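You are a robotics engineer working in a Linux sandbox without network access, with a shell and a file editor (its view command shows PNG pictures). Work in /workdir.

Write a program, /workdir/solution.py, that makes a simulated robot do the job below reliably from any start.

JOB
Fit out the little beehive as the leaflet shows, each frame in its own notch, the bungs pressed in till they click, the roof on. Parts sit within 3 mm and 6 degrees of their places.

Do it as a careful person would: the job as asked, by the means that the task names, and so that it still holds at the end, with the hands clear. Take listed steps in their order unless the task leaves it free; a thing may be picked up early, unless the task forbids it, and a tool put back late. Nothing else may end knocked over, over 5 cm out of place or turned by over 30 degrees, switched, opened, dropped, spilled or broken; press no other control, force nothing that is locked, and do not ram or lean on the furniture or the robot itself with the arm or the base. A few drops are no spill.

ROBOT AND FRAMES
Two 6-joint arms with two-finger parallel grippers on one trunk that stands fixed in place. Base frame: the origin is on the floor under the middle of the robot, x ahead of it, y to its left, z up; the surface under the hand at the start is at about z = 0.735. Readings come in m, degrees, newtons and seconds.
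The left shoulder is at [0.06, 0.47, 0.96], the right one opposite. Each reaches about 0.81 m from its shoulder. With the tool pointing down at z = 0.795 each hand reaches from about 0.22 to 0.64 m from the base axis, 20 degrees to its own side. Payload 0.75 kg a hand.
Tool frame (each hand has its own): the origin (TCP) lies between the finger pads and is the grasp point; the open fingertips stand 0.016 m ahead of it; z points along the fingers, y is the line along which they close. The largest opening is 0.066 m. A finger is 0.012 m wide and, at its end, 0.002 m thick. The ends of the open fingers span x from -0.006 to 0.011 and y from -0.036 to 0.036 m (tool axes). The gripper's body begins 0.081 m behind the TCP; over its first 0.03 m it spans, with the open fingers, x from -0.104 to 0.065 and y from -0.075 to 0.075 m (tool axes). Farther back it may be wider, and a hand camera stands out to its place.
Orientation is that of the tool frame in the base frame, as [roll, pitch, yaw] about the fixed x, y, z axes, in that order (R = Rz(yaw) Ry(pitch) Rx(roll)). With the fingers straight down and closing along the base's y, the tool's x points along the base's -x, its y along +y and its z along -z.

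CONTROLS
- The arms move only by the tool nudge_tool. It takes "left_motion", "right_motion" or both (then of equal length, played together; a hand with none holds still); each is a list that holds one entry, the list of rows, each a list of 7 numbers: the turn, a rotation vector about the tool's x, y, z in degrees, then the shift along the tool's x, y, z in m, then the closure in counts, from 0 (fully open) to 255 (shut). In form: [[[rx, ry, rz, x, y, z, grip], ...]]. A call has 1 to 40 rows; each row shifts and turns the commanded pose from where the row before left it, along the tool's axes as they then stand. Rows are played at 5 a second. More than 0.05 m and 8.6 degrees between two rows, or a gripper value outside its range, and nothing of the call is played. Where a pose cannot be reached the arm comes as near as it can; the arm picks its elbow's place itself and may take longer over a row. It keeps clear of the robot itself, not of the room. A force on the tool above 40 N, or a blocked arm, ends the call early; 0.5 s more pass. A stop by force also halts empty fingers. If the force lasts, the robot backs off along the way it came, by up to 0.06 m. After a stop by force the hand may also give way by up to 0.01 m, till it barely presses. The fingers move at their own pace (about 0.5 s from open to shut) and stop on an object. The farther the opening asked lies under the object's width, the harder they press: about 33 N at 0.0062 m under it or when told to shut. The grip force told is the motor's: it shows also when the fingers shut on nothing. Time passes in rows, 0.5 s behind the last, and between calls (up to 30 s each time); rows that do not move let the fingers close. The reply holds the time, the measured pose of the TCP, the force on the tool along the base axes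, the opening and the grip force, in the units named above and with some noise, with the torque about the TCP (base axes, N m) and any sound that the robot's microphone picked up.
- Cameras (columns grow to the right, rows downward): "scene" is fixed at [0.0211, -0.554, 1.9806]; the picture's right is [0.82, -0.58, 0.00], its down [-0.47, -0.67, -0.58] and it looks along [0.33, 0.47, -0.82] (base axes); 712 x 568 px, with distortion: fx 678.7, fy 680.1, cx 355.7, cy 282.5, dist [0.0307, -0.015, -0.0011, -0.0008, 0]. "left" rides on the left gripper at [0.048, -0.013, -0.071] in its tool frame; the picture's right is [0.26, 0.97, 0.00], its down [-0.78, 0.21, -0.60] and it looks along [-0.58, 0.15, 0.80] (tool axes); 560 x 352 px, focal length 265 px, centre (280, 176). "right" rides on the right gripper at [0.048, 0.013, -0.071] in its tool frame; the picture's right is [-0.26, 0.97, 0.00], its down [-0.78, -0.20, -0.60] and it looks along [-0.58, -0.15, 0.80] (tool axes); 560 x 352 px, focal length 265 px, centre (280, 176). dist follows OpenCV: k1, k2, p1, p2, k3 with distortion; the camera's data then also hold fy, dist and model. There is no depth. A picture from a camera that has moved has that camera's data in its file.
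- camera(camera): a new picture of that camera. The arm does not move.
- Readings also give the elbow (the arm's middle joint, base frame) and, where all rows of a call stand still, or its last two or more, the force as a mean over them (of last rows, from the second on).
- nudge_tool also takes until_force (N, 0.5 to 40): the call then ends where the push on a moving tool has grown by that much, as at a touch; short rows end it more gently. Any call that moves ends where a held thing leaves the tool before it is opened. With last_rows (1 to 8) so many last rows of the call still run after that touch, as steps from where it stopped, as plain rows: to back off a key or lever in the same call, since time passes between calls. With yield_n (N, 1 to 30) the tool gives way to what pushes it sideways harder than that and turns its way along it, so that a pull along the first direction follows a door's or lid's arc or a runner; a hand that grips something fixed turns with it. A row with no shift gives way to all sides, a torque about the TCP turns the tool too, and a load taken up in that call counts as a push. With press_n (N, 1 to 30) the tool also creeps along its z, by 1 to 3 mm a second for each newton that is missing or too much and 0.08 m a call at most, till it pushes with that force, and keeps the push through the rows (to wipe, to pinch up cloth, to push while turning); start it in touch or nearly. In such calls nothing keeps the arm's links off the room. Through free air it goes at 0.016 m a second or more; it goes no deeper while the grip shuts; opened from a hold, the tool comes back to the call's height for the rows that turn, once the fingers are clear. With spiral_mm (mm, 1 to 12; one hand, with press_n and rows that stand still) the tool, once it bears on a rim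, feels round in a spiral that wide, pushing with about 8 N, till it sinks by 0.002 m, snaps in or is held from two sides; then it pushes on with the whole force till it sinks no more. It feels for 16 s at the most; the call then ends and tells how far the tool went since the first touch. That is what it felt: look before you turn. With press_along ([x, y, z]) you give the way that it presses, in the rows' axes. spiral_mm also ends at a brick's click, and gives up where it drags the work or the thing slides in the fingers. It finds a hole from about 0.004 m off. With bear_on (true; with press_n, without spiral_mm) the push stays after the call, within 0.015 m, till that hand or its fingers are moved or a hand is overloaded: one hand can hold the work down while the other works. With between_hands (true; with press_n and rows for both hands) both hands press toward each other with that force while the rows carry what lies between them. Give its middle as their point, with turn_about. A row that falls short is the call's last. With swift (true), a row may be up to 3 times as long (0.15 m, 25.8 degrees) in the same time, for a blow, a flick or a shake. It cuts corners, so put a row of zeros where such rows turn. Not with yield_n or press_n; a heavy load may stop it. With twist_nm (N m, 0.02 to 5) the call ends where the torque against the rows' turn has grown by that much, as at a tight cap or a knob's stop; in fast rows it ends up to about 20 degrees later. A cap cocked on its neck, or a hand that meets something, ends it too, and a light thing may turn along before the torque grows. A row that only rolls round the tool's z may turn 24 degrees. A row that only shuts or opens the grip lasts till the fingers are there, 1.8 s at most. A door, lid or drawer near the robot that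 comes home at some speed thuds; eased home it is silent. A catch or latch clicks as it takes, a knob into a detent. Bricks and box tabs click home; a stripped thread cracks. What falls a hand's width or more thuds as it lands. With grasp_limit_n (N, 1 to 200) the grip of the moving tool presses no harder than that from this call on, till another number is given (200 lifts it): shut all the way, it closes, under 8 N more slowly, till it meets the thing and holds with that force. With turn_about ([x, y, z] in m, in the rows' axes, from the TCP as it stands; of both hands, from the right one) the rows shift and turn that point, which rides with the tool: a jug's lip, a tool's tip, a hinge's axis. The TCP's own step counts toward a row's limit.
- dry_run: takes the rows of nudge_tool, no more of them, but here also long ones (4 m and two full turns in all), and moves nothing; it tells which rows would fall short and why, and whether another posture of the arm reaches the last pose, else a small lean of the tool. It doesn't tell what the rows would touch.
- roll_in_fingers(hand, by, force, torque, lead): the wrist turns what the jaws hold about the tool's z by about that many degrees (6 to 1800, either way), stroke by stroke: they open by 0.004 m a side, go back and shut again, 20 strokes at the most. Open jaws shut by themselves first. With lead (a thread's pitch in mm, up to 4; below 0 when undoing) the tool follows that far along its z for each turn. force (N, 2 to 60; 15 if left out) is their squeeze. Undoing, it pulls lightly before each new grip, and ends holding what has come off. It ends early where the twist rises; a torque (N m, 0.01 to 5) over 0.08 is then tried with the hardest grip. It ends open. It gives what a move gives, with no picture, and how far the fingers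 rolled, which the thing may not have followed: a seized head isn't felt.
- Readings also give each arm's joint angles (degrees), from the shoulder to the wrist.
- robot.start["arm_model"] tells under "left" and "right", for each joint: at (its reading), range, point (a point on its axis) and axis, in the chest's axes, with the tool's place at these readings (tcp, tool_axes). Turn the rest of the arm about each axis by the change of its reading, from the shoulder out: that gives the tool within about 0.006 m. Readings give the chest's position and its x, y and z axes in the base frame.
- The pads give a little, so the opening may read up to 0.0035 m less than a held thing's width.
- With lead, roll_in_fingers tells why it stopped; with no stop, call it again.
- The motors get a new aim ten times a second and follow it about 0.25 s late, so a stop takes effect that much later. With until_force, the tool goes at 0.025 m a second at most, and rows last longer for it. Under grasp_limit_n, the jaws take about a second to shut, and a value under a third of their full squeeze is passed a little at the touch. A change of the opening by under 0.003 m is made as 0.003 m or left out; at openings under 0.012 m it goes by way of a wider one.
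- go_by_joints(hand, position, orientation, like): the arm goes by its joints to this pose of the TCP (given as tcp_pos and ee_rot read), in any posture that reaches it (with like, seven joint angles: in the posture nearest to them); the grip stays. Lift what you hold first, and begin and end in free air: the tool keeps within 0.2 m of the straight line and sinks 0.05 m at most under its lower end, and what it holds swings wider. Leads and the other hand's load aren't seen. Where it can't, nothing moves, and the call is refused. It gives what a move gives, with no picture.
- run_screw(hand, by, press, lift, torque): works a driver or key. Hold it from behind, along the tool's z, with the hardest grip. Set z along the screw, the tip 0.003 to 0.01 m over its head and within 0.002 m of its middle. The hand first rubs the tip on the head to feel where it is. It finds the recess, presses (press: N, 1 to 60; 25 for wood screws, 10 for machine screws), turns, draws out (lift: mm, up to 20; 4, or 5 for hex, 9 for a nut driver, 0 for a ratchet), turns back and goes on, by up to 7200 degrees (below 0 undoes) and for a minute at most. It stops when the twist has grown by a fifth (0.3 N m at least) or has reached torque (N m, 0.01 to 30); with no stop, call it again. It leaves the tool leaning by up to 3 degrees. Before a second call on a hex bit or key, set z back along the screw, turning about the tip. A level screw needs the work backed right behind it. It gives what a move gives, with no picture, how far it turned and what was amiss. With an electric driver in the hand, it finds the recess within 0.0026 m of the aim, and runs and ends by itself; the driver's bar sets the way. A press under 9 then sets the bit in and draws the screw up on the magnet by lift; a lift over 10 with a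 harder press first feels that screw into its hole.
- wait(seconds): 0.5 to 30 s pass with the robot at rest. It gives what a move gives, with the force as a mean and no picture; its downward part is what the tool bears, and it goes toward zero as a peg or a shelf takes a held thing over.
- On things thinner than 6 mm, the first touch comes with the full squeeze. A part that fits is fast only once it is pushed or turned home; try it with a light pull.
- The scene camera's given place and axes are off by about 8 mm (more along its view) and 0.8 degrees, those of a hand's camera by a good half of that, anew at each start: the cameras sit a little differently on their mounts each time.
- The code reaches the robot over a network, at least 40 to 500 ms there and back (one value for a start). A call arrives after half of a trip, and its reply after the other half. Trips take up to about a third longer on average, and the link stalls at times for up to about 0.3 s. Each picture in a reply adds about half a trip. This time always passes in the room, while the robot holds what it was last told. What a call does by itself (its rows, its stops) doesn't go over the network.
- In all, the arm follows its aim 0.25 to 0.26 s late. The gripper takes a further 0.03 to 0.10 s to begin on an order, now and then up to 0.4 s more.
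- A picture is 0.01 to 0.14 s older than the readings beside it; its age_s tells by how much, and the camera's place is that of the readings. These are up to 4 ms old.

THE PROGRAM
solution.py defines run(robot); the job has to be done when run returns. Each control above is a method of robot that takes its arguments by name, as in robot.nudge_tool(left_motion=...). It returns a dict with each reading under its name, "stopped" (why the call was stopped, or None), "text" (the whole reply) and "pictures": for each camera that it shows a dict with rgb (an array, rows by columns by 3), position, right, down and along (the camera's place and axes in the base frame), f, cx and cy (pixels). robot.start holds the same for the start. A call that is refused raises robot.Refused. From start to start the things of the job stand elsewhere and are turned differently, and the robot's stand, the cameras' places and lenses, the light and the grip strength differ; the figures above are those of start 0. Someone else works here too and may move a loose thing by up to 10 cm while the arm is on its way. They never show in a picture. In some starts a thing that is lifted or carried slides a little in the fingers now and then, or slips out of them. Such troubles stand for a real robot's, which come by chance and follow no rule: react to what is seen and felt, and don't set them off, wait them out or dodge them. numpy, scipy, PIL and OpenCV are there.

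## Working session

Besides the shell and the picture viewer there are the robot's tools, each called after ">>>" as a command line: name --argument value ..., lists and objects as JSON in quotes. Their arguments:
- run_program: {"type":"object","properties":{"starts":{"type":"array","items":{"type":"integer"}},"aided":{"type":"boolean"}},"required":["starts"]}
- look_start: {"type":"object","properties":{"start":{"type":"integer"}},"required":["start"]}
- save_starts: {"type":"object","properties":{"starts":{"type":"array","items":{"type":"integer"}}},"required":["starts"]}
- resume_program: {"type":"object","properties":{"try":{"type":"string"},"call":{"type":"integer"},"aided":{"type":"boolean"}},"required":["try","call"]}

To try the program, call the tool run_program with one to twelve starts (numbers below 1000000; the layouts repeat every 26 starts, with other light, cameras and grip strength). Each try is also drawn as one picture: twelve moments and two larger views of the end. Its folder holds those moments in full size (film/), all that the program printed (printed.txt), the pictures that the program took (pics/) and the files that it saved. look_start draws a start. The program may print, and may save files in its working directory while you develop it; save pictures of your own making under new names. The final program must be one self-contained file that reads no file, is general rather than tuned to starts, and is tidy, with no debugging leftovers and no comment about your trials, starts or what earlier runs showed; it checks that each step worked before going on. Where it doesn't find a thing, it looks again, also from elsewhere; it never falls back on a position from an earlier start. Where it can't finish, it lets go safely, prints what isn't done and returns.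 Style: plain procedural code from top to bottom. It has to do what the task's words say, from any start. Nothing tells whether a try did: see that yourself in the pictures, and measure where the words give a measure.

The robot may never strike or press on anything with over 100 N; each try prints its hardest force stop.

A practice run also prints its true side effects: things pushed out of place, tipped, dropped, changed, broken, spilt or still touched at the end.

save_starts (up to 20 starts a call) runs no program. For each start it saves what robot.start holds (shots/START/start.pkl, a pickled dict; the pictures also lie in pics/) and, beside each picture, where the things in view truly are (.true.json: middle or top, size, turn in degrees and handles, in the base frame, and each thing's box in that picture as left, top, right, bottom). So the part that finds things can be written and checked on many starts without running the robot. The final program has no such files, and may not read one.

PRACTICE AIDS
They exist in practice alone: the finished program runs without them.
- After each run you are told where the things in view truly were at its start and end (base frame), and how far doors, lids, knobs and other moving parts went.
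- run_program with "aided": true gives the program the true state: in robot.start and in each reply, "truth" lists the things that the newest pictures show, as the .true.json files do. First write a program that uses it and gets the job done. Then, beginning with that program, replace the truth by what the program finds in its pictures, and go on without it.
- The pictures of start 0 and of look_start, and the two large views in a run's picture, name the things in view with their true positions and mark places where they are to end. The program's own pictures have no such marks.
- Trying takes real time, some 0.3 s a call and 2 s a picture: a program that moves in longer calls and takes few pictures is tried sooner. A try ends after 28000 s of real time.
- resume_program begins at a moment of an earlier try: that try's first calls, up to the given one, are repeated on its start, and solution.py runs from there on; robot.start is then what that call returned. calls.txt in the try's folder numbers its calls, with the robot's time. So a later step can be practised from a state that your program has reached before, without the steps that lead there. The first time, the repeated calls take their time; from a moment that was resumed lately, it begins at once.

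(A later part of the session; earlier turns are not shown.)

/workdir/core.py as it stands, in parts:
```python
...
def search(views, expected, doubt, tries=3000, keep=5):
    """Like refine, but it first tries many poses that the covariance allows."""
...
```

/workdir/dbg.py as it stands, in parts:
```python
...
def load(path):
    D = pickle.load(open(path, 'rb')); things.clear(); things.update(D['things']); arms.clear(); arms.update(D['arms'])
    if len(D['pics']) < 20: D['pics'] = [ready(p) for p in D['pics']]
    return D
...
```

```bash
cd /workdir && grep -h "MISS frame 1\|MISS feeder\|MISS frame 2\|MISS queen" runs/056*/notes.txt | awk '{print}' | sort -k3,5 | cut -c1-100; ls runs | cut -c1-3 | uniq -c | tail -18 | tr '\n' ' '; python ev.py 051 047 046 2>&1| grep -v "STOP\|HIVE\|attempts" | cut -c1-330
```

```text
[590 1081s] MISS feeder [ 0.06 -0.06  0.29] 0.5572
[590 1081s] MISS feeder [ 0.06 -0.06  0.29] 0.5572
[623 1189s] MISS feeder [ 0.63 -0.16  0.74] 0.4939
[623 1189s] MISS feeder [ 0.63 -0.16  0.74] 0.4939
[660 1285s] MISS feeder [ 0.72 -0.32 -0.05] 0.2985
[660 1285s] MISS feeder [ 0.72 -0.32 -0.05] 0.2985
[589 1029s] MISS feeder [-0.04  0.26  1.43] 0.6591
[589 1029s] MISS feeder [-0.04  0.26  1.43] 0.6591
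[649 1200s] MISS feeder [-0.05  0.21  0.86] 0.2735
[649 1200s] MISS feeder [-0.05  0.21  0.86] 0.2735
[654 1360s] MISS feeder [-0.29 -0.25  0.6 ] 0.4641
[654 1360s] MISS feeder [-0.29 -0.25  0.6 ] 0.4641
[595 1179s] MISS feeder [-0.43  0.32  0.5 ] 0.3319
[595 1179s] MISS feeder [-0.43  0.32  0.5 ] 0.3319
[675 1397s] MISS feeder [-0.53  0.43  2.67] 0.5839
[675 1397s] MISS feeder [-0.53  0.43  2.67] 0.5839
[614 1182s] MISS feeder [-0.56  0.27  1.73] 0.2989
[614 1182s] MISS feeder [-0.56  0.27  1.73] 0.2989
[639 1283s] MISS feeder [-0.73  0.22  2.  ] 0.3519
[639 1283s] MISS feeder [-0.73  0.22  2.  ] 0.3519
[604 1101s] MISS feeder [0.28 0.37 0.28] 0.479
[604 1101s] MISS feeder [0.28 0.37 0.28] 0.479
[612 1085s] MISS feeder [0.74 0.18 0.5 ] 0.526
[612 1085s] MISS feeder [0.74 0.18 0.5 ] 0.526
[453 914s] MISS frame 1 [ 0.6  -3.37 -0.64] 3.81
[454 836s] MISS frame 1 [-0.7  -0.98  1.13] 0.4838
[454 836s] MISS frame 1 [-0.7  -0.98  1.13] 0.4838
[455 917s] MISS frame 1 [-0.04 -3.42  0.27] 3.789
[457 880s] MISS frame 1 [-0.1  -0.65  0.16] 0.2345
[457 880s] MISS frame 1 [-0.1  -0.65  0.16] 0.2345
[464 960s] MISS frame 1 [0.23 2.64 0.89] 4.221
[464 960s] MISS frame 1 [0.23 2.64 0.89] 4.221
[477 910s] MISS frame 1 [ 0.16 -1.12  0.47] 0.5463
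[477 910s] MISS frame 1 [ 0.16 -1.12  0.47] 0.5463
[480 982s] MISS frame 1 [ 0.07 -2.82  0.04] 3.265
[480 982s] MISS frame 1 [ 0.07 -2.82  0.04] 3.265
[481 918s] MISS frame 1 [-0.33 -2.21  1.21] 2.558
[481 918s] MISS frame 1 [-0.33 -2.21  1.21] 2.558
[482 982s] MISS frame 1 [ 0.52 -0.47 -0.94] 0.6593
[482 982s] MISS frame 1 [ 0.52 -0.47 -0.94] 0.6593
[506 1080s] MISS frame 1 [ 0.52 -0.44 -0.22] 0.2591
[506 1080s] MISS frame 1 [ 0.52 -0.44 -0.22] 0.2591
[518 1128s] MISS frame 1 [ 0.51 -0.35  3.12] 0.5841
[518 1128s] MISS frame 1 [ 0.51 -0.35  3.12] 0.5841
[519 1010s] MISS frame 1 [-0.33  1.66  1.56] 2.661
[519 1010s] MISS frame 1 [-0.33  1.66  1.56] 2.661
[519 1086s] MISS frame 1 [-0.56 -0.12  2.11] 0.5493
[519 1086s] MISS frame 1 [-0.56 -0.12  2.11] 0.5493
[541 1215s] MISS frame 1 [ 0.43 -0.42  0.44] 0.6828
[541 1215s] MISS frame 1 [ 0.43 -0.42  0.44] 0.6828
[389 809s] MISS frame 2 [-0.46  0.03  0.29] 0.7583
[389 809s] MISS frame 2 [-0.46  0.03  0.29] 0.7583
[390 736s] MISS frame 2 [ 0.39 -1.01  2.89] 0.5074
[390 736s] MISS frame 2 [ 0.39 -1.01  2.89] 0.5074
[391 788s] MISS frame 2 [ 0.64 -0.38  0.48] 0.4556
[391 788s] MISS frame 2 [ 0.64 -0.38  0.48] 0.4556
[399 860s] MISS frame 2 [ 0.28 -0.48  0.93] 0.5165
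[399 860s] MISS frame 2 [ 0.28 -0.48  0.93] 0.5165
[408 899s] MISS frame 2 [ 0.19 -1.12  0.44] 0.8545
[408 899s] MISS frame 2 [ 0.19 -1.12  0.44] 0.8545
[411 800s] MISS frame 2 [ 0.34 -0.68  0.12] 0.4801
[411 800s] MISS frame 2 [ 0.34 -0.68  0.12] 0.4801
[416 869s] MISS frame 2 [ 0.18 -0.3   2.45] 0.4666
[416 869s] MISS frame 2 [ 0.18 -0.3   2.45] 0.4666
[417 834s] MISS frame 2 [-0.25  0.16  0.6 ] 0.104
[417 834s] MISS frame 2 [-0.25  0.16  0.6 ] 0.104
[418 892s] MISS frame 2 [ 0.21 -0.37  0.32] 0.3476
[418 892s] MISS frame 2 [ 0.21 -0.37  0.32] 0.3476
[452 1027s] MISS frame 2 [-0.31 -0.45 -0.48] 0.6273
[452 1027s] MISS frame 2 [-0.31 -0.45 -0.48] 0.6273
[459 991s] MISS frame 2 [-0.47 -0.47  1.43] 0.9367
[459 991s] MISS frame 2 [-0.47 -0.47  1.43] 0.9367
[476 1119s] MISS frame 2 [-0.21 -0.76  1.54] 0.8982
[476 1119s] MISS frame 2 [-0.21 -0.76  1.54] 0.8982
[522 933s] MISS queen excluder [-0.2  -0.47  0.51] 0.359
[522 933s] MISS queen excluder [-0.2  -0.47  0.51] 0.359
[524 984s] MISS queen excluder [-0.08 -0.68 -0.33] 0.7698
[524 984s] MISS queen excluder [-0.08 -0.68 -0.33] 0.7698
[531 1072s] MISS queen excluder [ 0.21 -0.44  0.3 ] 0.3989
[531 1072s] MISS queen excluder [ 0.21 -0.44  0.3 ] 0.3989
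[540 1004s] MISS queen excluder [0.08 0.17 0.71] 0.1746
[540 1004s] MISS queen excluder [0.08 0.17 0.71] 0.1746
[549 1008s] MISS queen excluder [ 0.57 -0.16  0.38] 0.4573
[549 1008s] MISS queen excluder [ 0.57 -0.16  0.38] 0.4573
[549 1090s] MISS queen excluder [0.79 0.26 2.63] 0.4296
[549 1090s] MISS queen excluder [0.79 0.26 2.63] 0.4296
[559 1090s] MISS queen excluder [ 0.65  0.1  -0.17] 0.4882
[559 1090s] MISS queen excluder [ 0.65  0.1  -0.17] 0.4882
[574 1191s] MISS queen excluder [ 0.67 -0.92  0.36] 0.7085
[574 1191s] MISS queen excluder [ 0.67 -0.92  0.36] 0.7085
[585 1115s] MISS queen excluder [ 0.61 -0.12  0.48] 0.223
[585 1115s] MISS queen excluder [ 0.61 -0.12  0.48] 0.223
[586 1245s] MISS queen excluder [ 0.21 -0.36  0.52] 0.5386
[586 1245s] MISS queen excluder [ 0.21 -0.36  0.52] 0.5386
[594 1198s] MISS queen excluder [ 0.71 -0.03  0.36] 0.3443
[594 1198s] MISS queen excluder [ 0.71 -0.03  0.36] 0.3443
[612 1321s] MISS queen excluder [ 0.47 -0.43  0.45] 0.5357
[612 1321s] MISS queen excluder [ 0.47 -0.43  0.45] 0.5357
      4 038       1 039      12 040      12 041       1 042      12 043       1 044       8 045      12 046      12 047      12 048      12 049       1 050       6 051       1 052       1 053      12 054      12 056 == runs/046_start100 [1072 1915s] C
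   [536 1050s] TROUBLE the right arm was held up
   [550 1081s] TROUBLE the queen excluder has slid in the fingers
  own  entranc 1.3/0 landing 0.4/1 frame5 1.2/1 frame4 1.1/1 frame3 0.5/0 frame2 2.4/1 frame1 0.8/1 queenex 1.0/0 feeder 0.7/1 crownbo 1.1/0 roof 2.8/0
  true entranc0 0.6/0/0 landing0 1.6/0/0 honey f1 1.6/0/0 foundat1 0.8/0/0 brood f0 1.0/0/0 foundat0 0.2/0/1 honey f0 0.4/0/0 queen e0 0.4/0/0 frame f0 0.6/0/0 crown b0 0.9/0/0 feed ho0 0.8/0/0 feed ho1 0.7/0/0 hive ro0 2.2/0/0
== runs/046_start101 [1014 2053s] C
  own  entranc 0.4/0 landing 1.0/1 frame5 0.7/0 frame4 0.4/1 frame3 2.1/1 frame2 0.9/1 frame1 1.3/1 queenex 0.4/0 feeder 0.8/0 crownbo 1.4/0 roof 1.2/1
  true entranc0 1.1/0/0 landing0 1.4/0/0 honey f1 1.4/0/0 foundat1 0.9/0/0 brood f0 0.9/0/0 foundat0 0.2/0/0 honey f0 1.0/0/0 queen e0 0.2/0/0 frame f0 0.9/0/0 crown b0 1.4/0/0 feed ho0 1.0/0/0 feed ho1 1.7/1/0 hive ro0 1.0/0/0
== runs/046_start102 [946 1900s] CH
  own  entranc 0.5/0 landing 0.8/0 frame5 0.6/1 frame4 0.9/1 frame3 0.9/0 frame2 0.8/0 frame1 1.5/0 queenex 1.3/0 feeder 3.3/1 crownbo 2.2/0 roof 2.0/0
  true entranc0 1.1/0/0 landing0 1.1/0/0 honey f1 0.9/0/0 foundat1 1.4/0/0 brood f0 1.5/0/0 foundat0 1.4/0/0 honey f0 1.4/0/0 queen e0 0.2/0/0 frame f0 0.1/0/-1 crown b0 1.0/0/0 feed ho0 1.0/1/0 feed ho1 1.5/0/0 hive ro0 2.4/0/0[ 0.9 -2.   1. ]
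== runs/046_start103 [944 2023s] CH
   [427 970s] TROUBLE the left arm was stopped on its way
  own  entranc 0.6/1 landing 0.4/1 frame5 0.6/1 frame4 1.2/1 frame3 0.5/0 frame2 1.1/1 frame1 1.6/1 queenex 0.8/1 feeder 1.5/1 crownbo 1.2/0 roof 2.1/1
  true entranc0 0.5/0/0 landing0 0.5/0/1 honey f1 1.7/0/0 foundat1 1.1/0/0 brood f0 0.8/0/0 foundat0 0.6/0/0 honey f0 0.6/0/0 queen e0 1.2/0/0 frame f0 1.6/0/0 crown b0 1.5/0/0 feed ho1 1.5/0/0 feed ho0 2.0/0/0 hive ro0 2.0/0/1
== runs/046_start104 [1027 1915s] C
  own  entranc 0.7/0 landing 0.7/1 frame5 1.1/1 frame4 1.0/0 frame3 1.6/1 frame2 0.9/0 frame1 0.8/0 queenex 1.0/1 feeder 1.0/0 crownbo 1.8/0 roof 1.9/0
  true entranc0 0.5/0/-1 landing0 1.6/0/0 honey f1 1.3/0/0 foundat1 1.0/0/0 brood f0 1.5/0/0 foundat0 2.1/0/0 honey f0 1.7/0/0 queen e0 0.9/0/-1 frame f0 0.9/0/0 crown b0 1.8/0/-1 feed ho0 2.1/0/0 feed ho1 1.1/0/0 hive ro0 2.6/0/-1[ 1.9 -1.5  1. ]
== runs/046_start106 [910 1625s] CH
  own  entranc 0.8/0 landing 1.2/1 frame5 1.1/0 frame4 1.8/0 frame3 0.9/1 frame2 1.0/0 frame1 1.8/0 queenex 0.4/0 feeder 1.3/0 crownbo 1.1/0 roof 1.5/1
  true entranc0 0.5/0/0 landing0 1.1/0/0 honey f1 1.0/0/0 foundat1 0.9/0/0 brood f0 0.9/0/0 foundat0 0.9/0/0 honey f0 1.9/0/0 queen e0 0.2/0/0 frame f0 1.0/0/0 crown b0 0.2/0/0 feed ho0 0.5/0/0 feed ho1 1.2/0/0 hive ro0 1.7/0/0
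== runs/046_start109 [894 1626s] CH
  own  entranc 1.2/1 landing 0.4/0 frame5 0.8/1 frame4 0.1/1 frame3 0.9/0 frame2 0.7/0 frame1 0.8/0 queenex 0.8/0 feeder 0.6/0 crownbo 1.0/0 roof 1.8/1
  true entranc0 1.8/0/0 landing0 1.0/0/0 honey f1 1.0/0/0 foundat1 0.2/0/0 brood f0 0.2/0/0 foundat0 0.9/0/0 honey f0 0.9/0/0 queen e0 0.9/0/0 frame f0 0.9/0/0 crown b0 1.4/0/0 feed ho0 1.5/1/0 feed ho1 1.0/0/0 hive ro0 2.4/0/1[0.9 2.  1. ]
== runs/046_start110 [1316 2088s] C
   [77 288s] TROUBLE the right arm was stopped on its way
   [1040 1753s] TROUBLE the roof does not go into its place
   [1043 1758s] TROUBLE the roof is not seen in the fingers
   [1047 1764s] TROUBLE the roof is not seen in the fingers
   [1051 1770s] TROUBLE the roof is not seen in the fingers
   [1060 1779s] TROUBLE the roof is not seen in the fingers
   [1064 1787s] TROUBLE the roof is not seen in the fingers
   [1112 1833s] TROUBLE the roof does not go into its place
   [1160 1879s] TROUBLE the roof does not go into its place
   [1210 1926s] TROUBLE the roof does not go into its place
   [1258 1972s] TROUBLE the roof does not go into its place
  own  entranc 0.4/1 landing 0.7/1 frame5 1.3/1 frame4 2.3/1 frame3 1.5/1 frame2 0.5/1 frame1 0.7/0 queenex 0.5/0 feeder 0.5/1 crownbo 1.3/0 roof 1.0/1
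  true entranc0 0.9/0/0 landing0 1.4/0/0 honey f1 0.8/0/0 foundat1 1.1/0/1 brood f0 0.7/0/1 foundat0 1.3/0/0 honey f0 0.9/0/0 queen e0 0.5/0/0 frame f0 0.8/0/0 crown b0 1.2/0/0 feed ho0 1.7/0/0 feed ho1 0.1/0/0 hive ro0 1.1/0/0
== runs/046_start112 [906 1511s] CH
   [63 252s] TROUBLE the entrance block is no longer there
  own  entranc 0.3/1 landing 0.6/1 frame5 0.6/1 frame4 2.0/1 frame3 0.8/1 frame2 0.7/0 frame1 0.9/1 queenex 0.6/1 feeder 0.6/0 crownbo 1.4/0 roof 1.4/0
  true entranc0 0.9/0/2 landing0 0.5/0/1 honey f1 0.8/0/0 foundat1 1.1/0/0 brood f0 0.7/0/0 foundat0 0.6/0/0 honey f0 0.6/0/0 queen e0 0.5/0/0 frame f0 1.6/0/0 crown b0 0.6/0/0 feed ho0 1.1/0/0 feed ho1 0.1/0/0 hive ro0 1.1/0/0
== runs/046_start116 [1031 2066s] C
   [160 506s] TROUBLE the left arm was stopped while lifting
  own  entranc 0.3/0 landing 1.6/1 frame5 0.8/0 frame4 0.5/0 frame3 0.7/0 frame2 0.9/1 frame1 3.4/0 queenex 0.7/0 feeder 1.2/1 crownbo 1.6/0 roof 0.9/1
  true entranc0 0.9/0/1 landing0 1.4/0/0 honey f1 0.8/0/0 foundat1 0.5/0/0 brood f0 0.7/0/0 foundat0 1.0/0/0 honey f0 1.3/0/0 queen e0 1.2/0/0 frame f0 1.6/0/0 crown b0 1.1/0/0 feed ho0 1.2/0/0 feed ho1 1.1/1/0 hive ro0 1.1/0/0
== runs/046_start121 [891 1714s] CH
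  own  entranc 0.2/1 landing 0.9/1 frame5 0.6/1 frame4 1.0/1 frame3 2.4/0 frame2 1.1/1 frame1 1.1/1 queenex 1.1/1 feeder 0.8/1 crownbo 0.7/0 roof 0.9/0
  true entranc0 0.4/0/0 landing0 0.4/0/1 honey f1 1.0/0/0 foundat1 0.9/0/0 brood f0 0.9/0/0 foundat0 1.4/0/0 honey f0 1.4/0/0 queen e0 0.9/0/0 frame f0 0.9/0/0 crown b0 0.2/0/0 feed ho0 0.5/0/0 feed ho1 1.0/1/0 hive ro0 1.0/0/1
== runs/046_start88 [1000 1670s] C
  own  entranc 0.6/1 landing 1.5/1 frame5 1.2/1 frame4 1.1/1 frame3 1.0/1 frame2 0.8/1 frame1 3.0/3 queenex 0.7/1 feeder 0.7/1 crownbo 1.1/0 roof 1.7/0
  true entranc0 0.5/0/1 landing0 1.0/0/1 honey f1 1.6/0/0 foundat1 1.1/0/0 brood f0 0.8/0/0 foundat0 1.0/0/0 honey f0 0.6/0/0 queen e0 1.8/0/0 frame f0 1.6/0/0 crown b0 1.8/0/0 feed ho1 1.5/0/0 feed ho0 2.1/0/0 hive ro0 2.6/0/0[1.9 1.5 1. ]
== runs/047_start105 [1051 2062s] C
   [507 1050s] TROUBLE the left arm was stopped on its way
   [512 1058s] spot frame 1 2  NOT FOUND
   [524 1117s] TROUBLE the left arm was stopped while lifting
   [1010 1973s] TROUBLE the right arm was stopped while lifting
  own  entranc 0.8/1 landing 1.1/1 frame5 0.5/1 frame4 1.3/1 frame3 1.7/1 frame2 2.0/1 frame1 1.2/1 queenex 0.7/0 feeder 1.3/0 crownbo 1.3/0 roof 1.3/0
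  true entranc0 1.1/0/0 landing0 1.1/0/1 honey f1 1.4/0/0 foundat1 0.2/0/0 brood f0 0.2/0/0 foundat0 0.2/0/0 honey f0 1.1/0/0 queen e0 0.9/0/1 frame f0 0.9/0/0 crown b0 1.4/0/0 feed ho0 1.5/0/0 feed ho1 1.0/0/0 hive ro0 1.4/0/1
== runs/047_start107 [1009 1908s] C
  own  entranc 1.1/0 landing 1.9/1 frame5 0.8/1 frame4 1.6/1 frame3 0.8/1 frame2 1.0/1 frame1 2.1/1 queenex 0.8/1 feeder 1.0/0 crownbo 1.3/0 roof 1.6/0
  true entranc0 0.4/0/0 landing0 1.1/0/1 honey f1 0.2/0/0 foundat1 0.2/0/0 brood f0 1.1/0/0 foundat0 0.2/0/0 honey f0 0.2/0/0 queen e0 0.2/0/0 frame f0 1.3/0/0 crown b0 1.0/0/0 feed ho0 1.9/0/0 feed ho1 1.0/0/0 hive ro0 1.7/0/0
== runs/047_start108 [962 1629s] CH
  own  entranc 0.6/1 landing 0.6/1 frame5 0.5/0 frame4 1.0/1 frame3 1.6/0 frame2 1.8/1 frame1 2.6/3 queenex 1.2/1 feeder 0.9/1 crownbo 1.3/0 roof 1.4/1
  true entranc0 0.6/0/-1 landing0 2.0/0/1 honey f1 0.2/0/0 foundat1 0.2/0/0 brood f0 0.2/0/0 foundat0 0.2/0/0 honey f0 0.2/0/0 queen e0 0.9/0/0 frame f0 0.9/0/0 crown b0 0.2/0/1 feed ho0 1.2/1/0 feed ho1 1.0/0/0 hive ro0 1.5/0/1
== runs/047_start111 [1042 1789s] C
   [824 1472s] TROUBLE the crown board is not seen where it was
   [843 1504s] TROUBLE the crown board is not seen where it was
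  own  entranc 0.4/1 landing 0.3/0 frame5 0.3/0 frame4 0.5/1 frame3 1.7/2 frame2 0.9/1 frame1 2.3/1 queenex 0.5/1 feeder 0.9/0 crownbo 1.5/0 roof 1.4/1
  true entranc0 1.6/0/1 landing0 0.8/0/1 honey f1 0.3/0/0 foundat1 0.2/0/0 brood f0 0.2/0/0 foundat0 1.0/0/0 honey f0 1.7/0/0 queen e0 0.3/0/0 frame f0 1.2/0/0 crown b0 1.5/0/1 feed ho0 1.6/0/0 feed ho1 1.7/1/0 hive ro0 1.4/0/1
== runs/047_start113 [906 1607s] CH
  own  entranc 1.4/1 landing 0.7/1 frame5 0.4/1 frame4 1.2/1 frame3 0.7/0 frame2 0.4/0 frame1 1.0/0 queenex 0.9/1 feeder 0.8/1 crownbo 0.8/0 roof 1.8/0
  true entranc0 1.1/0/0 landing0 1.1/0/0 honey f1 1.0/0/0 foundat1 0.2/0/0 brood f0 0.2/0/0 foundat0 0.2/0/0 honey f0 0.9/0/0 queen e0 0.2/0/-1 frame f0 0.1/0/0 crown b0 1.0/0/-1 feed ho0 1.5/0/0 feed ho1 1.2/0/0 hive ro0 2.3/0/0[-2.1  0.   1. ]
== runs/047_start115 [912 1618s] CH
  own  entranc 1.1/1 landing 1.7/1 frame5 0.7/1 frame4 0.8/1 frame3 0.4/0 frame2 1.2/0 frame1 3.3/4 queenex 0.9/0 feeder 0.9/1 crownbo 1.1/0 roof 1.2/0
  true entranc0 0.4/0/0 landing0 1.5/0/1 honey f1 0.2/0/0 foundat1 1.0/0/0 brood f0 1.4/0/0 foundat0 1.4/0/0 honey f0 1.4/0/0 queen e0 1.5/0/0 frame f0 0.1/0/0 crown b0 1.1/0/0 feed ho0 0.5/0/0 feed ho1 1.2/0/0 hive ro0 1.3/0/0
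== runs/047_start117 [1003 2171s] C
   [867 1894s] TROUBLE the crown board is not seen where it was
  own  entranc 0.4/1 landing 0.2/0 frame5 1.1/1 frame4 0.5/1 frame3 0.5/0 frame2 2.0/1 frame1 1.1/0 queenex 1.0/0 feeder 0.6/0 crownbo 0.5/0 roof 0.9/0
  true entranc0 0.5/0/0 landing0 0.5/0/0 honey f1 0.7/0/0 foundat1 1.1/0/0 brood f0 0.7/0/0 foundat0 0.6/0/0 honey f0 0.9/0/0 queen e0 0.5/0/0 frame f0 0.8/0/0 crown b0 0.6/0/0 feed ho1 0.1/1/0 feed ho0 1.1/0/0 hive ro0 1.1/0/0
== runs/047_start118 [911 1960s] CH
  own  entranc 0.5/1 landing 1.3/1 frame5 1.6/1 frame4 1.5/1 frame3 0.9/0 frame2 0.6/1 frame1 0.7/0 queenex 0.9/0 feeder 0.5/0 crownbo 1.0/0 roof 1.8/0
  true entranc0 1.1/0/1 landing0 0.4/0/1 honey f1 0.9/0/0 foundat1 0.9/0/0 brood f0 1.4/0/0 foundat0 1.4/0/0 honey f0 1.0/0/0 queen e0 0.9/0/0 frame f0 0.9/0/0 crown b0 1.0/0/0 feed ho0 0.5/0/0 feed ho1 1.5/0/0 hive ro0 1.4/0/0
== runs/047_start122 [919 1647s] CH
  own  entranc 0.7/0 landing 0.7/1 frame5 1.5/1 frame4 1.5/1 frame3 0.9/1 frame2 0.8/0 frame1 1.7/1 queenex 0.7/0 feeder 0.4/0 crownbo 0.9/0 roof 1.2/0
  true entranc0 0.6/0/0 landing0 1.4/0/0 honey f1 1.0/0/0 foundat1 0.9/0/0 brood f0 1.4/0/0 foundat0 1.1/0/0 honey f0 1.0/0/0 queen e0 0.2/0/0 frame f0 1.3/0/0 crown b0 1.0/0/0 feed ho0 1.7/0/0 feed ho1 1.0/0/0 hive ro0 1.3/0/0
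== runs/047_start123 [939 1815s] CH
  own  entranc 0.5/1 landing 1.3/0 frame5 0.9/0 frame4 0.5/0 frame3 0.8/1 frame2 0.6/1 frame1 1.8/1 queenex 0.8/0 feeder 0.7/0 crownbo 1.1/0 roof 1.9/0
  true entranc0 0.6/0/0 landing0 1.1/0/0 honey f1 1.0/0/0 foundat1 0.2/0/0 brood f0 0.2/0/0 foundat0 1.1/0/0 honey f0 0.2/0/0 queen e0 1.0/0/0 frame f0 1.0/0/0 crown b0 1.5/0/0 feed ho1 0.5/0/0 feed ho0 1.9/0/0 hive ro0 1.5/0/0
== runs/047_start124 [981 1773s] CH
  own  entranc 0.6/0 landing 1.4/1 frame5 0.9/1 frame4 0.5/1 frame3 0.7/1 frame2 2.7/1 frame1 3.3/1 queenex 0.5/0 feeder 1.3/0 crownbo 1.0/0 roof 1.8/2
  true entranc0 0.4/0/0 landing0 1.4/0/0 honey f1 0.9/0/0 foundat1 1.4/0/0 brood f0 1.0/0/0 foundat0 1.4/0/0 honey f0 1.4/0/0 queen e0 0.9/0/0 frame f0 0.9/0/0 crown b0 0.2/0/0 feed ho0 1.0/0/0 feed ho1 0.5/0/0 hive ro0 1.3/0/0
== runs/047_start125 [960 1772s] CH
   [102 351s] TROUBLE the left arm was stopped on its way
  own  entranc 0.4/1 landing 0.8/0 frame5 0.6/0 frame4 0.8/1 frame3 0.7/1 frame2 0.9/1 frame1 0.6/1 queenex 0.6/1 feeder 0.5/0 crownbo 2.1/0 roof 0.7/1
  true entranc0 0.6/0/0 landing0 0.6/0/-1 honey f1 0.3/0/0 foundat1 0.2/0/0 brood f0 0.2/0/0 foundat0 0.7/0/0 honey f0 1.1/0/0 queen e0 0.3/0/0 frame f0 0.3/0/0 crown b0 1.5/0/0 feed ho0 1.6/0/0 feed ho1 0.8/0/0 hive ro0 1.0/0/0
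== runs/051_start149 [945 1806s] CH
  own  entranc 0.5/0 landing 1.4/0 frame5 1.7/1 frame4 0.5/1 frame3 0.3/0 frame2 0.6/1 frame1 2.8/1 queenex 0.5/1 feeder 0.7/1 crownbo 0.7/0 roof 1.6/0
  true entranc0 1.8/0/0 landing0 1.1/0/0 honey f1 0.2/0/0 foundat1 1.5/0/0 brood f0 1.4/0/0 foundat0 1.0/0/-1 honey f0 1.4/0/0 queen e0 1.1/0/0 frame f0 0.1/0/0 crown b0 1.0/0/-1 feed ho1 1.9/0/0 feed ho0 0.5/0/0 hive ro0 1.7/0/-1
== runs/051_start154 [1024 2030s] C
   [324 727s] TROUBLE the left arm was stopped while lifting
   [677 1326s] TROUBLE the left arm was stopped on its way
   [695 1365s] TROUBLE the left arm was stopped on its way
  own  entranc 0.3/0 landing 1.0/1 frame5 1.7/1 frame4 1.2/1 frame3 1.2/0 frame2 0.5/1 frame1 2.4/0 queenex 1.1/0 feeder 0.9/1 crownbo 0.9/0 roof 0.6/1
  true entranc0 0.6/0/0 landing0 1.1/0/1 honey f1 1.5/0/0 foundat1 0.9/0/0 brood f0 0.9/0/0 foundat0 0.2/0/0 honey f0 0.9/0/0 queen e0 0.2/0/0 frame f0 1.0/0/0 crown b0 0.2/0/0 feed ho0 1.0/0/0 feed ho1 0.5/0/0 hive ro0 1.3/0/0
== runs/051_start155 [946 1727s] CH
   [401 810s] TROUBLE the left arm was stopped on its way
   [406 821s] spot frame 1 2  NOT FOUND
   [628 1155s] TROUBLE the left arm was stopped while lifting
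   [670 1252s] TROUBLE the first bung is no longer there
  own  entranc 0.6/1 landing 0.6/1 frame5 0.7/1 frame4 0.4/1 frame3 0.4/0 frame2 0.8/0 frame1 2.5/2 queenex 0.7/0 feeder 1.0/1 crownbo 1.7/0 roof 1.9/1
  true entranc0 1.1/0/1 landing0 0.4/0/1 honey f1 1.0/0/0 foundat1 0.9/0/0 brood f0 0.9/0/0 foundat0 0.9/0/0 honey f0 0.9/0/0 queen e0 1.4/0/0 frame f0 2.1/0/0 crown b0 0.2/0/1 feed ho0 1.2/0/0 feed ho1 1.0/0/0 hive ro0 1.3/0/1
== runs/051_start156 [1081 1849s] C
  own  entranc 0.5/1 landing 1.3/1 frame5 0.4/0 frame4 1.5/1 frame3 0.8/0 frame2 2.0/1 frame1 1.7/1 queenex 1.2/0 feeder 0.9/0 crownbo 0.7/0 roof 2.2/0
  true entranc0 1.1/0/0 landing0 0.4/0/1 honey f1 1.0/0/0 foundat1 0.2/0/0 brood f0 0.2/0/0 foundat0 1.1/0/0 honey f0 1.0/0/0 queen e0 0.2/0/0 frame f0 0.1/0/0 crown b0 1.0/0/0 feed ho0 1.5/0/0 feed ho1 1.0/0/0 hive ro0 1.3/0/0
== runs/051_start157 [1132 2201s] C
   [921 1736s] spot second bung 2  NOT FOUND
   [987 1908s] TROUBLE the second bung is no longer there
  own  entranc 0.8/1 landing 1.6/1 frame5 1.2/0 frame4 1.7/1 frame3 1.8/1 frame2 1.5/1 frame1 0.6/0 queenex 0.9/0 feeder 1.1/1 crownbo 1.2/0 roof 1.3/1
  true entranc0 0.9/0/0 landing0 1.6/0/0 honey f1 1.7/0/0 foundat1 1.1/0/0 brood f0 0.7/0/0 foundat0 1.0/0/1 honey f0 0.6/0/0 queen e0 0.5/0/0 frame f0 1.6/0/0 crown b0 0.5/0/1 feed ho0 1.3/0/0 feed ho1 1.0/0/0 hive ro0 1.4/0/1
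== runs/051_start158 [921 1875s] CH
  own  entranc 1.0/1 landing 1.1/0 frame5 2.9/1 frame4 1.0/1 frame3 1.6/1 frame2 1.9/1 frame1 1.7/0 queenex 0.8/0 feeder 0.9/0 crownbo 0.8/0 roof 1.7/1
  true entranc0 0.9/0/0 landing0 0.5/0/1 honey f1 0.8/0/0 foundat1 1.1/0/0 brood f0 0.7/0/1 foundat0 0.6/0/1 honey f0 0.9/0/0 queen e0 1.2/0/0 frame f0 1.6/0/0 crown b0 1.2/0/1 feed ho0 2.3/1/0[-2.3 -0.   0. ] feed ho1 0.9/0/0 hive ro0 1.6/0/1
```

```bash
cd /workdir && awk '/^\[7[2-9][0-9] |^\[8[0-6][0-9] /{p=1} /^\[87[0-9] /{p=0} p' runs/056_start167/notes.txt | cut -c1-260
```

```text
[723 1319s] press 13 [11.  -7.1 14.4] None height 4.5
   lower 0.4 -0.0 -19.6 r0.2 o0 f4 | -0.2 -0.0 -14.7 r0.2 o0 f4 | -0.3 -0.0 -11.5 r0.2 o1 f3 | -0.2 -0.2 -7.9 r0.2 o1 f4 | -0.5 -0.1 -5.3 r0.2 o2 f5 | -0.6 -0.1 -5.1 r0.3 o5 f3 | -0.8 0.1 -5.0 r0.4 o7 f8 (7)
[736 1331s] press 24 [ 7.2 -0.8 26.5] None height 5.0
   lower 0.2 -0.6 -17.8 r0.2 o0 f4 | -0.3 -0.3 -13.5 r0.3 o0 f4 | -0.6 -0.3 -9.4 r0.3 o0 f4 | -0.7 -0.2 -5.7 r0.4 o0 f4 | -0.2 0.2 -2.6 r0.4 o0 f2 | 0.3 1.1 -1.9 r0.2 o1 f4 | 0.7 1.9 -0.9 r0.2 o2 f4 | 0.8 2.5 -0.2 r0.4 o3 f5 (8)
[754 1348s] press 27 [ 14.6 -13.2  24.8] snap height 0.2
   lower -0.4 -0.3 -18.3 r0.4 o0 f4 | -0.3 -0.1 -14.2 r0.3 o0 f4 | -0.0 -0.6 -9.6 r0.1 o0 f2 | -0.0 -0.6 -5.8 r0.3 o0 f3 | -0.7 -0.3 -3.2 r0.3 o1 f3 | -0.7 -0.2 -0.8 r0.3 o0 f3 | -0.8 0.3 0.1 r0.3 o1 f4 (7)
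[768 1361s] press 21 [ 16.7 -10.   22.1] None height -0.1
   lower -1.2 -0.4 -18.3 r0.2 o0 f3 | -0.8 -0.7 -14.3 r0.4 o0 f3 | 0.0 -0.2 -8.8 r0.5 o0 f1 | 0.2 0.2 -6.1 r0.5 o1 f2 | 0.4 0.5 -2.9 r0.6 o1 f4 | -0.2 0.9 -0.1 r0.6 o0 f3 (6)
[783 1375s] press 21 [ 0.3 -4.  22. ] None height 0.1
[784 1377s] CHECKPOINT
[787 1389s] confirm second bung score 0.72 n 69 strain 0.1 at [ 302.5 -406.6  735.     0.    -0.9    0.2]
[787 1389s] PLAN second bung right 2.945 (1, 0) [ 304.6 -397.5  758.1 -179.   -34.8 -105.4] True
[789 1396s] before second bung score 0.64 n 97 strain 0.1 at [ 302.8 -406.3  734.8    0.5   -0.9   -0.1] [ 0.3  0.3 -0.3  0.5 -0.  -0.3] opening 0.05
   lower -0.7 -0.7 -13.9 r0.4 o0 f3 | -0.3 0.2 -10.6 r0.3 o1 f3 | 0.9 0.2 -6.5 r0.4 o1 f4 | 0.5 -0.3 -2.8 r0.6 o0 f3 | 0.3 -0.2 -0.8 r0.6 o0 f3 | -0.1 0.4 0.6 r0.6 o0 f3 (6)
[796 1404s] closed 0.026 0.028
[798 1405s] held second bung 1 score 0.77 n 72 [-1.3 -0.4  0.7 -0.1  0.  -0.1] width 26.0 SLID
[800 1415s] watch 79 [553.  179.  983.1  99.4 -13.   -2.9]
[804 1427s] base score 0.27 n 533 strain 2.6 [-0.3  1.2 -1.6  0.3  0.1  0.1]
[804 1427s] hive 2 score 0.00 n 0 [0. 0. 0. 0. 0. 0.]
[804 1427s] base score 0.27 n 533 strain 2.6 [-0.3  1.2 -1.6  0.3  0.1  0.1]
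[804 1427s] hive 2 score 0.00 n 0 [0. 0. 0. 0. 0. 0.]
[804 1427s] base score 0.20 n 460 strain 0.4 [-0.7 -0.2 -0.2 -0.   0.1  0.1]
[804 1427s] hive 2 score 0.00 n 0 [0. 0. 0. 0. 0. 0.]
[804 1427s] base score 0.20 n 460 strain 0.4 [-0.7 -0.2 -0.2 -0.   0.1  0.1]
[804 1427s] hive 2 score 0.00 n 0 [0. 0. 0. 0. 0. 0.]
[804 1427s] TROUBLE the crown board is not seen where it was
[806 1431s] LAY ASIDE second bung [ 437.4 -219.5  768.3 -179.8  -35.   -69.3]
   lower -0.6 1.1 -20.1 r0.4 o0 f3 | -0.4 0.4 -16.4 r0.1 o0 f4 | -0.3 0.4 -12.6 r0.1 o1 f3 | 0.2 0.7 -7.8 r0.1 o0 f3 | 0.2 0.1 -4.2 r0.3 o0 f3 | 0.6 -0.2 -2.1 r0.4 o0 f3 | 0.8 0.6 -0.2 r0.3 o0 f5 (7)
[818 1460s] way grade 2 24
[822 1480s] hive 2 score 0.48 n 358 [ 0.8  4.4 -0.3  0.1  0.   1.3]
[822 1480s] hive 50 score 0.55 n 352 [ 0.7  4.7  0.4 -0.1  0.1  1.4]
[822 1480s] confirm crown board score 0.68 n 684 strain 34.7 at [565.8  20.6 855.9  -0.3  -0.6   1.1]
[827 1504s] spot crown board 2  score 0.75 n 1326 strain 1.7 at [ 565.3   21.7  857.3    0.     0.2 -178.9]
[827 1504s] MISS crown board [-1.74  5.83  0.54] 1.752
[831 1526s] hive 2 score 0.66 n 238 [-0.4  4.4  0.5  0.1 -0.   1.7]
[831 1526s] HIVE MOVED [-0.1  2.9  0.   0.   0.   1.6]
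[831 1526s] confirm crown board score 0.78 n 644 strain 19.3 at [565.9  20.1 856.4  -0.1  -0.3   1. ]
[831 1526s] MISS crown board [-1.06  1.29 -0.41] 0.3493
[831 1526s] CHECKPOINT
[833 1529s] confirm second bung score 0.72 n 66 strain 0.0 at [ 440.  -227.8  742.5    0.    -0.    36. ]
[833 1529s] PLAN second bung right 2.88 (1, 0) [ 434.4 -220.2  767.  -180.   -35.   -54.1] True
[835 1531s] before second bung score 0.70 n 96 strain 0.1 at [ 439.6 -228.   743.3    0.1    0.1   36. ] [-0.4  0.1 -0.7  0.1  0.1  0. ] opening 0.05
   lower 0.7 1.0 -11.9 r0.4 o0 f2 | 0.5 0.5 -7.7 r0.3 o0 f2 | 0.8 -0.4 -4.1 r0.4 o0 f4 | 0.1 -0.2 -0.7 r0.4 o0 f3 (4)
[840 1538s] closed 0.026 0.028
[842 1540s] held second bung 1 score 0.63 n 71 [ 0.1 -0.2  0.1 -0.  -0.1 -0. ] width 26.0 
[843 1546s] watch 87 [ 564.1  202.  1004.9  176.7  -60.5 -105.1]
[846 1555s] base score 0.76 n 609 strain 2.3 [-0.3  0.8  0.9  0.   0.1  0.2]
[846 1555s] base score 0.81 n 458 strain 1.7 [-0.7  1.   0.8  0.1  0.   0.1]
[846 1555s] held second bung 2 score 0.64 n 105 [-0.6  0.1 -0.3 -0.  -0.1 -0. ] width 26.0 
   lower 2.1 0.7 -17.4 r0.5 o0 f3 | 2.5 1.1 -10.3 r1.0 o0 f0 | -0.9 -1.7 -9.3 r0.6 o4 f2 | 0.6 0.8 -4.5 r0.5 o1 f3 | 0.1 0.9 -4.0 r0.4 o4 f4 | -0.1 0.5 -3.0 r0.4 o6 f5 | -1.1 0.3 -2.2 r0.2 o8 f5 | -1.1 0.2 -1.3 r0.2 o10 f6 (9)
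[857 1563s] base score 0.74 n 579 strain 3.2 [ 0.5  0.8  0.9 -0.   0.   0.5]
[857 1563s] base score 0.76 n 348 strain 1.1 [-0.   0.8  0.6  0.1 -0.   0.2]
[857 1563s] held second bung 2 score 0.71 n 99 [-0.5  0.1  1.6  0.1 -2.4  0.1] width 26.0 SLID
[857 1563s] gate 0.012 end 0.004 heights 3.5 4.8 [-0.2 -0.3  4.2  2.6 -0.3 -0. ]
[857 1563s] seated second bung drop 0.004 attempt 0
[862 1580s] hive 2 score 0.70 n 168 [ 2.7  1.4  0.3  0.  -0.1  0.2]
[862 1580s] HIVE MOVED [1.8 1.  0.  0.  0.  0.2]
[862 1580s] confirm second bung score 0.74 n 77 strain 0.1 at [569.1 -48.4 861.3  -0.3  -0.3  91.3]
[862 1580s] MISS second bung [0.02 0.   1.23] 0.3444
[862 1580s] MISS second bung [0.02 0.   1.23] 0.3444
   lower 0.1 1.3 -16.5 r0.4 o0 f2 | 0.6 1.7 -9.8 r0.8 o0 f2 | -0.1 1.2 -5.4 r0.9 o0 f1 | -1.5 -1.4 -6.1 r0.1 o4 f4 | -2.6 -1.8 -4.2 r0.4 o5 f7 (5)
```

```bash
cd /workdir && cat > t100.py <<'E'
import re,glob,pickle,numpy as np
np.set_printoptions(precision=1,suppress=True,linewidth=220)
rows=[]
for d in sorted(glob.glob('runs/047*')+glob.glob('runs/051*')+glob.glob('runs/046*')):
    L=[l for l in open(d+'/notes.txt') if 'MISS roof' in l]
    own=np.array(re.search(r'roof \[(.*)\]',L[-1]).group(1).split(),float)
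    for p in pickle.load(open(d+'/log.pkl','rb'))['pics'][::-1]:
        h=[t for t in p['truth'] or [] if t['name']=='mating hive box']; r=[t for t in p['truth'] or [] if t['name']=='hive roof']
        if h and r: break
    a=np.radians(h[0]['yaw']+90); R=np.array([[np.cos(a),np.sin(a),0],[-np.sin(a),np.cos(a),0],[0,0,1]])
    e=R@(np.array(r[0]['centre'])-[*h[0]['centre'][:2],0])*1000-[29.1,0,883]
    print(d[5:],own,e); rows.append(np.r_[own,e])
rows=np.array(rows)[12:]; np.set_printoptions(precision=2); print(rows.mean(0),rows.std(0),(rows[:,:3]-rows[:,3:]).std(0))
E
python t100.py; for d in runs/056*; do grep "MISS roof" $d/notes.txt | uniq | cut -c1-60 | tr '\n' ' '; echo; done
```

```text
046_start100 [-0.1  1.2  2.6] [ 1.9 -0.1  1. ]
046_start101 [-0.9 -0.5  0.7] [-0.1  0.   1. ]
046_start102 [ 1.8 -0.7  0.7] [ 0.9 -2.   1. ]
046_start103 [0.8 1.4 1.3] [0.9 1.5 1. ]
046_start104 [ 1.3 -0.8  1.1] [ 1.9 -1.5  1. ]
046_start106 [ 0.5 -0.8  1.2] [ 0.9 -1.   1. ]
046_start109 [0.4 1.5 1. ] [0.9 2.  1. ]
046_start110 [-0.8  0.6  0.3] [-0.1  0.5  1. ]
046_start112 [-0.2  1.1  0.8] [-0.1  0.5  1. ]
046_start116 [-0.1 -0.6  0.6] [-0.1 -0.5  1. ]
046_start121 [-0.5  0.1  0.8] [-0.1  0.   1. ]
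046_start88 [1.3 0.1 1. ] [1.9 1.5 1. ]
047_start105 [0.2 0.5 1.1] [-0.1  1.   1. ]
047_start107 [1.3 0.8 0.4] [0.9 1.  1. ]
047_start108 [-0.9 -0.2  1.1] [-1.1  0.   1. ]
047_start111 [1.  0.1 1. ] [0.9 0.  1. ]
047_start113 [-1.4 -0.8  0.8] [-2.1  0.   1. ]
047_start115 [ 0.7 -0.1  1. ] [0.9 0.  1. ]
047_start117 [0.1 0.  0.8] [-0.1  0.5  1. ]
047_start118 [-0.8 -0.7  1.5] [-0.1 -1.   1. ]
047_start122 [1.1 0.3 0.1] [0.9 0.  1. ]
047_start123 [-1.4 -0.3  1.3] [-1.1  0.   1. ]
047_start124 [ 0.3 -0.2  1.7] [0.9 0.  1. ]
047_start125 [-0.1 -0.1  0.7] [-0.1  0.   1. ]
051_start149 [1.1 1.  0.3] [ 0.9 -1.   1. ]
051_start154 [ 0.3 -0.1  0.5] [0.9 0.  1. ]
051_start155 [0.3 0.1 1.9] [0.9 0.  1. ]
051_start156 [ 1.5 -0.6  1.5] [0.9 0.  1. ]
051_start157 [ 1.2 -0.4  0.5] [0.9 0.5 1. ]
051_start158 [-1.2  0.   1.2] [-1.1 -0.5  1. ]
[ 0.19 -0.04  0.97  0.18  0.03  1.  ] [0.94 0.47 0.49 0.93 0.52 0.  ] [0.41 0.62 0.49]
[982 1936s] MISS roof [0.19 0.59 1.16] 0.3671 
[961 1716s] MISS roof [ 0.78 -0.44  0.5 ] 0.6648 
[982 1847s] MISS roof [-0.77 -1.23  1.46] 0.6019 
[955 1968s] MISS roof [0.33 0.77 0.9 ] 0.4485 
[890 1587s] MISS roof [0.52 0.35 1.31] 0.3087 
[895 1601s] MISS roof [1.23 0.43 0.49] 0.1341 
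[913 1556s] MISS roof [ 1.14 -0.71  2.49] 0.3273 [916 1569s] MISS roof [1.21 0.27 1.23] 0.1152 
[960 1731s] MISS roof [ 1.19 -0.45  0.92] 0.2644 
[922 1784s] MISS roof [0.27 0.99 1.04] 0.2929 
[978 1856s] MISS roof [-0.47  0.75  1.26] 0.3415 
[949 1869s] MISS roof [ 0.86 -0.03  0.4 ] 0.5049 
[933 1780s] MISS roof [1.91 0.83 1.35] 0.6422 
```

```bash
cd /workdir && awk '/^\[(6[0-9]|7[0-9]) /{p=1} /^\[16[0-9] /{p=0} p' runs/056_start160/notes.txt | cut -c1-200 | grep -v "lower\|base score"; tail -32 runs/056_start171/notes.txt | cut -c1-220
```

```text
[62 254s] confirm entrance block score 0.68 n 122 strain 0.5 at [ 504.5 -399.9  743.7   -0.3    0.9  122.9]
[62 254s] PLAN entrance block right 3.926 (1, 0) [ 498.  -390.3  791.6 -179.7  -25.9  -57.2] True
[64 262s] before entrance block score 0.69 n 107 strain 0.0 at [ 504.4 -399.9  744.    -0.2    0.9  122.9] [ 0.1  0.1 -0.2  0.   0.  -0. ] opening 0.048
[71 270s] closed 0.0249 0.026
[73 271s] held entrance block 1 score 0.88 n 64 [-0.1  0.1  0.   0.  -0.1 -0.1] width 24.9 
[73 271s] way grade 2 24
[74 280s] STOP stopped in row 32 (right hand): the held thing left the tool; the commanded pose is now the measured one []
[74 280s] TROUBLE the right arm was stopped on its way
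[75 281s] way grade 2 25
[79 294s] spot entrance block 2  NOT FOUND
[87 332s] spot entrance block 4 ODD NOT FOUND
[101 402s] spot entrance block 8 ODD NOT FOUND
[121 492s] spot entrance block 16  NOT FOUND
[121 492s] TROUBLE the entrance block was not found
[128 539s] spot entrance block 2  NOT FOUND
[136 581s] spot entrance block 4 ODD score 0.77 n 363 strain 4.4 at [ 466.7   -0.   768.2 -131.4  -59.5  140.7]
[136 581s] PLAN entrance block left 8.408 (1, 0) [ 423.9   -3.9  768.1 -149.2   41.9 -153.2] True
[140 612s] before entrance block score 0.77 n 174 strain 0.4 at [466.4  -0.4 767.9 131.5  59.7 -39.2] [ 0.5  0.1  0.5  0.1 -0.1 -0.1] opening 0.033
[147 620s] closed 0.0249 0.026
[149 621s] held entrance block 1 score 0.68 n 84 [-0.3  0.  -0.1 -0.1 -1.  -0. ] width 24.9 
[149 621s] way grade 2 25
[151 636s] watch 120 [ 496.2 -161.3  957.7  116.9    6.8 -169.2]
[155 649s] held entrance block 2 score 0.73 n 144 [-0.2 -0.1  0.3 -0.1  0.   0. ] width 24.9 
[885 1680s] confirm roof score 0.76 n 627 strain 1.3 at [ 604.6 -386.3  744.5   -0.1    0.   178.4]
[885 1680s] PLAN roof right 3.81 (1, 0) [ 604.1 -404.1  795.7  179.9  -55.1   88.5] True
[888 1693s] before roof score 0.51 n 301 strain 0.9 at [ 605.5 -386.   743.7   -0.1   -0.   178.6] [-0.9 -0.3 -0.7  0.1 -0.1  0.2] opening 0.038
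   lower -0.8 -0.2 -13.8 r0.3 o0 f3 | -0.2 -0.0 -10.6 r0.4 o1 f2 | 0.6 -0.1 -5.3 r0.4 o0 f2 | 0.0 0.4 -2.9 r0.3 o0 f3 | -0.0 0.5 -1.3 r0.4 o1 f2 | 0.9 -0.3 1.0 r0.4 o0 f5 (6)
[895 1701s] closed 0.0155 0.016
[897 1702s] held roof 1 score 0.55 n 261 [ 0.2 -0.  -0.3 -0.1  0.2 -0.2] width 15.5 
[898 1711s] watch 120 [ 347.8   56.9 1038.   172.    56.1 -178.9]
[902 1729s] base score 0.76 n 319 strain 0.2 [ 0.2 -0.5  0.1 -0.1 -0.   0.1]
[902 1729s] base score 0.00 n 0 strain 0.0 [0. 0. 0. 0. 0. 0.]
[902 1729s] held roof 1 score 0.76 n 460 [-0.3 -0.1  0.  -0.3 -0.2 -0.1] width 15.5 
   lower 0.4 0.1 -15.1 r0.7 o0 f0 | 0.4 0.2 -11.0 r0.9 o0 f-1 | -0.5 -0.3 -10.1 r0.7 o2 f-0 | -0.5 -0.1 -7.6 r0.6 o2 f0 | -0.2 0.9 -5.1 r0.8 o1 f-1 | -0.3 1.0 -4.5 r0.9 o2 f-1 | -0.8 1.5 0.5 r1.0 o0 f0 (7)
[911 1736s] base score 0.77 n 317 strain 0.2 [ 0.3 -0.6  0.1 -0.1 -0.   0.1]
[911 1736s] base score 0.00 n 0 strain 0.0 [0. 0. 0. 0. 0. 0.]
[911 1736s] held roof 1 score 0.79 n 443 [-0.   0.3 -0.1 -0.2 -0.1  0.1] width 15.5 
[911 1736s] gate 0.033 end 0.025 heights 21.3 27.0 [-0.7  1.4 24.2  0.9 -0.6 -0.4]
   lower -1.0 1.1 -22.4 r1.1 o0 f0 | -0.2 0.4 -18.7 r1.1 o0 f-2 | -0.3 -0.1 -11.4 r1.0 o1 f-1 | -0.0 -0.4 -9.0 r1.0 o2 f-0 | 0.2 -0.0 -3.6 r1.4 o0 f-2 | -0.0 -0.5 -4.1 r1.1 o2 f-1 | 0.1 -0.8 -2.0 r0.9 o2 f-0 | 0.2 -0.6 -
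[921 1744s] base score 0.72 n 226 strain 0.3 [ 0.3 -0.5  0.2 -0.1 -0.   0.1]
[921 1744s] base score 0.00 n 0 strain 0.0 [0. 0. 0. 0. 0. 0.]
[921 1744s] held roof 1 score 0.76 n 413 [ 0.  -0.5 -0.5 -0.   0.2  0.4] width 15.5 
[921 1744s] gate 0.009 end 0.0018 heights 0.4 4.4 [ 1.4 -0.1  2.4  0.4 -0.8  0.3]
[921 1744s] centre [ 1.43 -0.1  -0.  ]
[922 1745s] centre [ 1.1  -0.18 -0.  ]
[923 1746s] centre [ 0.9  -0.55 -0.  ]
[924 1747s] centre [ 0.62 -0.68 -0.  ]
[925 1748s] centre [ 0.63 -0.68 -0.  ]
[926 1749s] centre [-0.87 -0.37 -0.  ]
[926 1749s] seated roof drop 0.0018 attempt 0
[933 1780s] hive 2 score 0.68 n 149 [ 0.   0.2  0.   0.  -0.   0.2]
[933 1780s] confirm roof score 0.46 n 587 strain 0.7 at [ 552.9   29.9  855.1    0.1   -0.4 -179.9]
[933 1780s] MISS roof [1.91 0.83 1.35] 0.6422
[933 1780s] MISS roof [1.91 0.83 1.35] 0.6422
[933 1780s] CHECKPOINT
```

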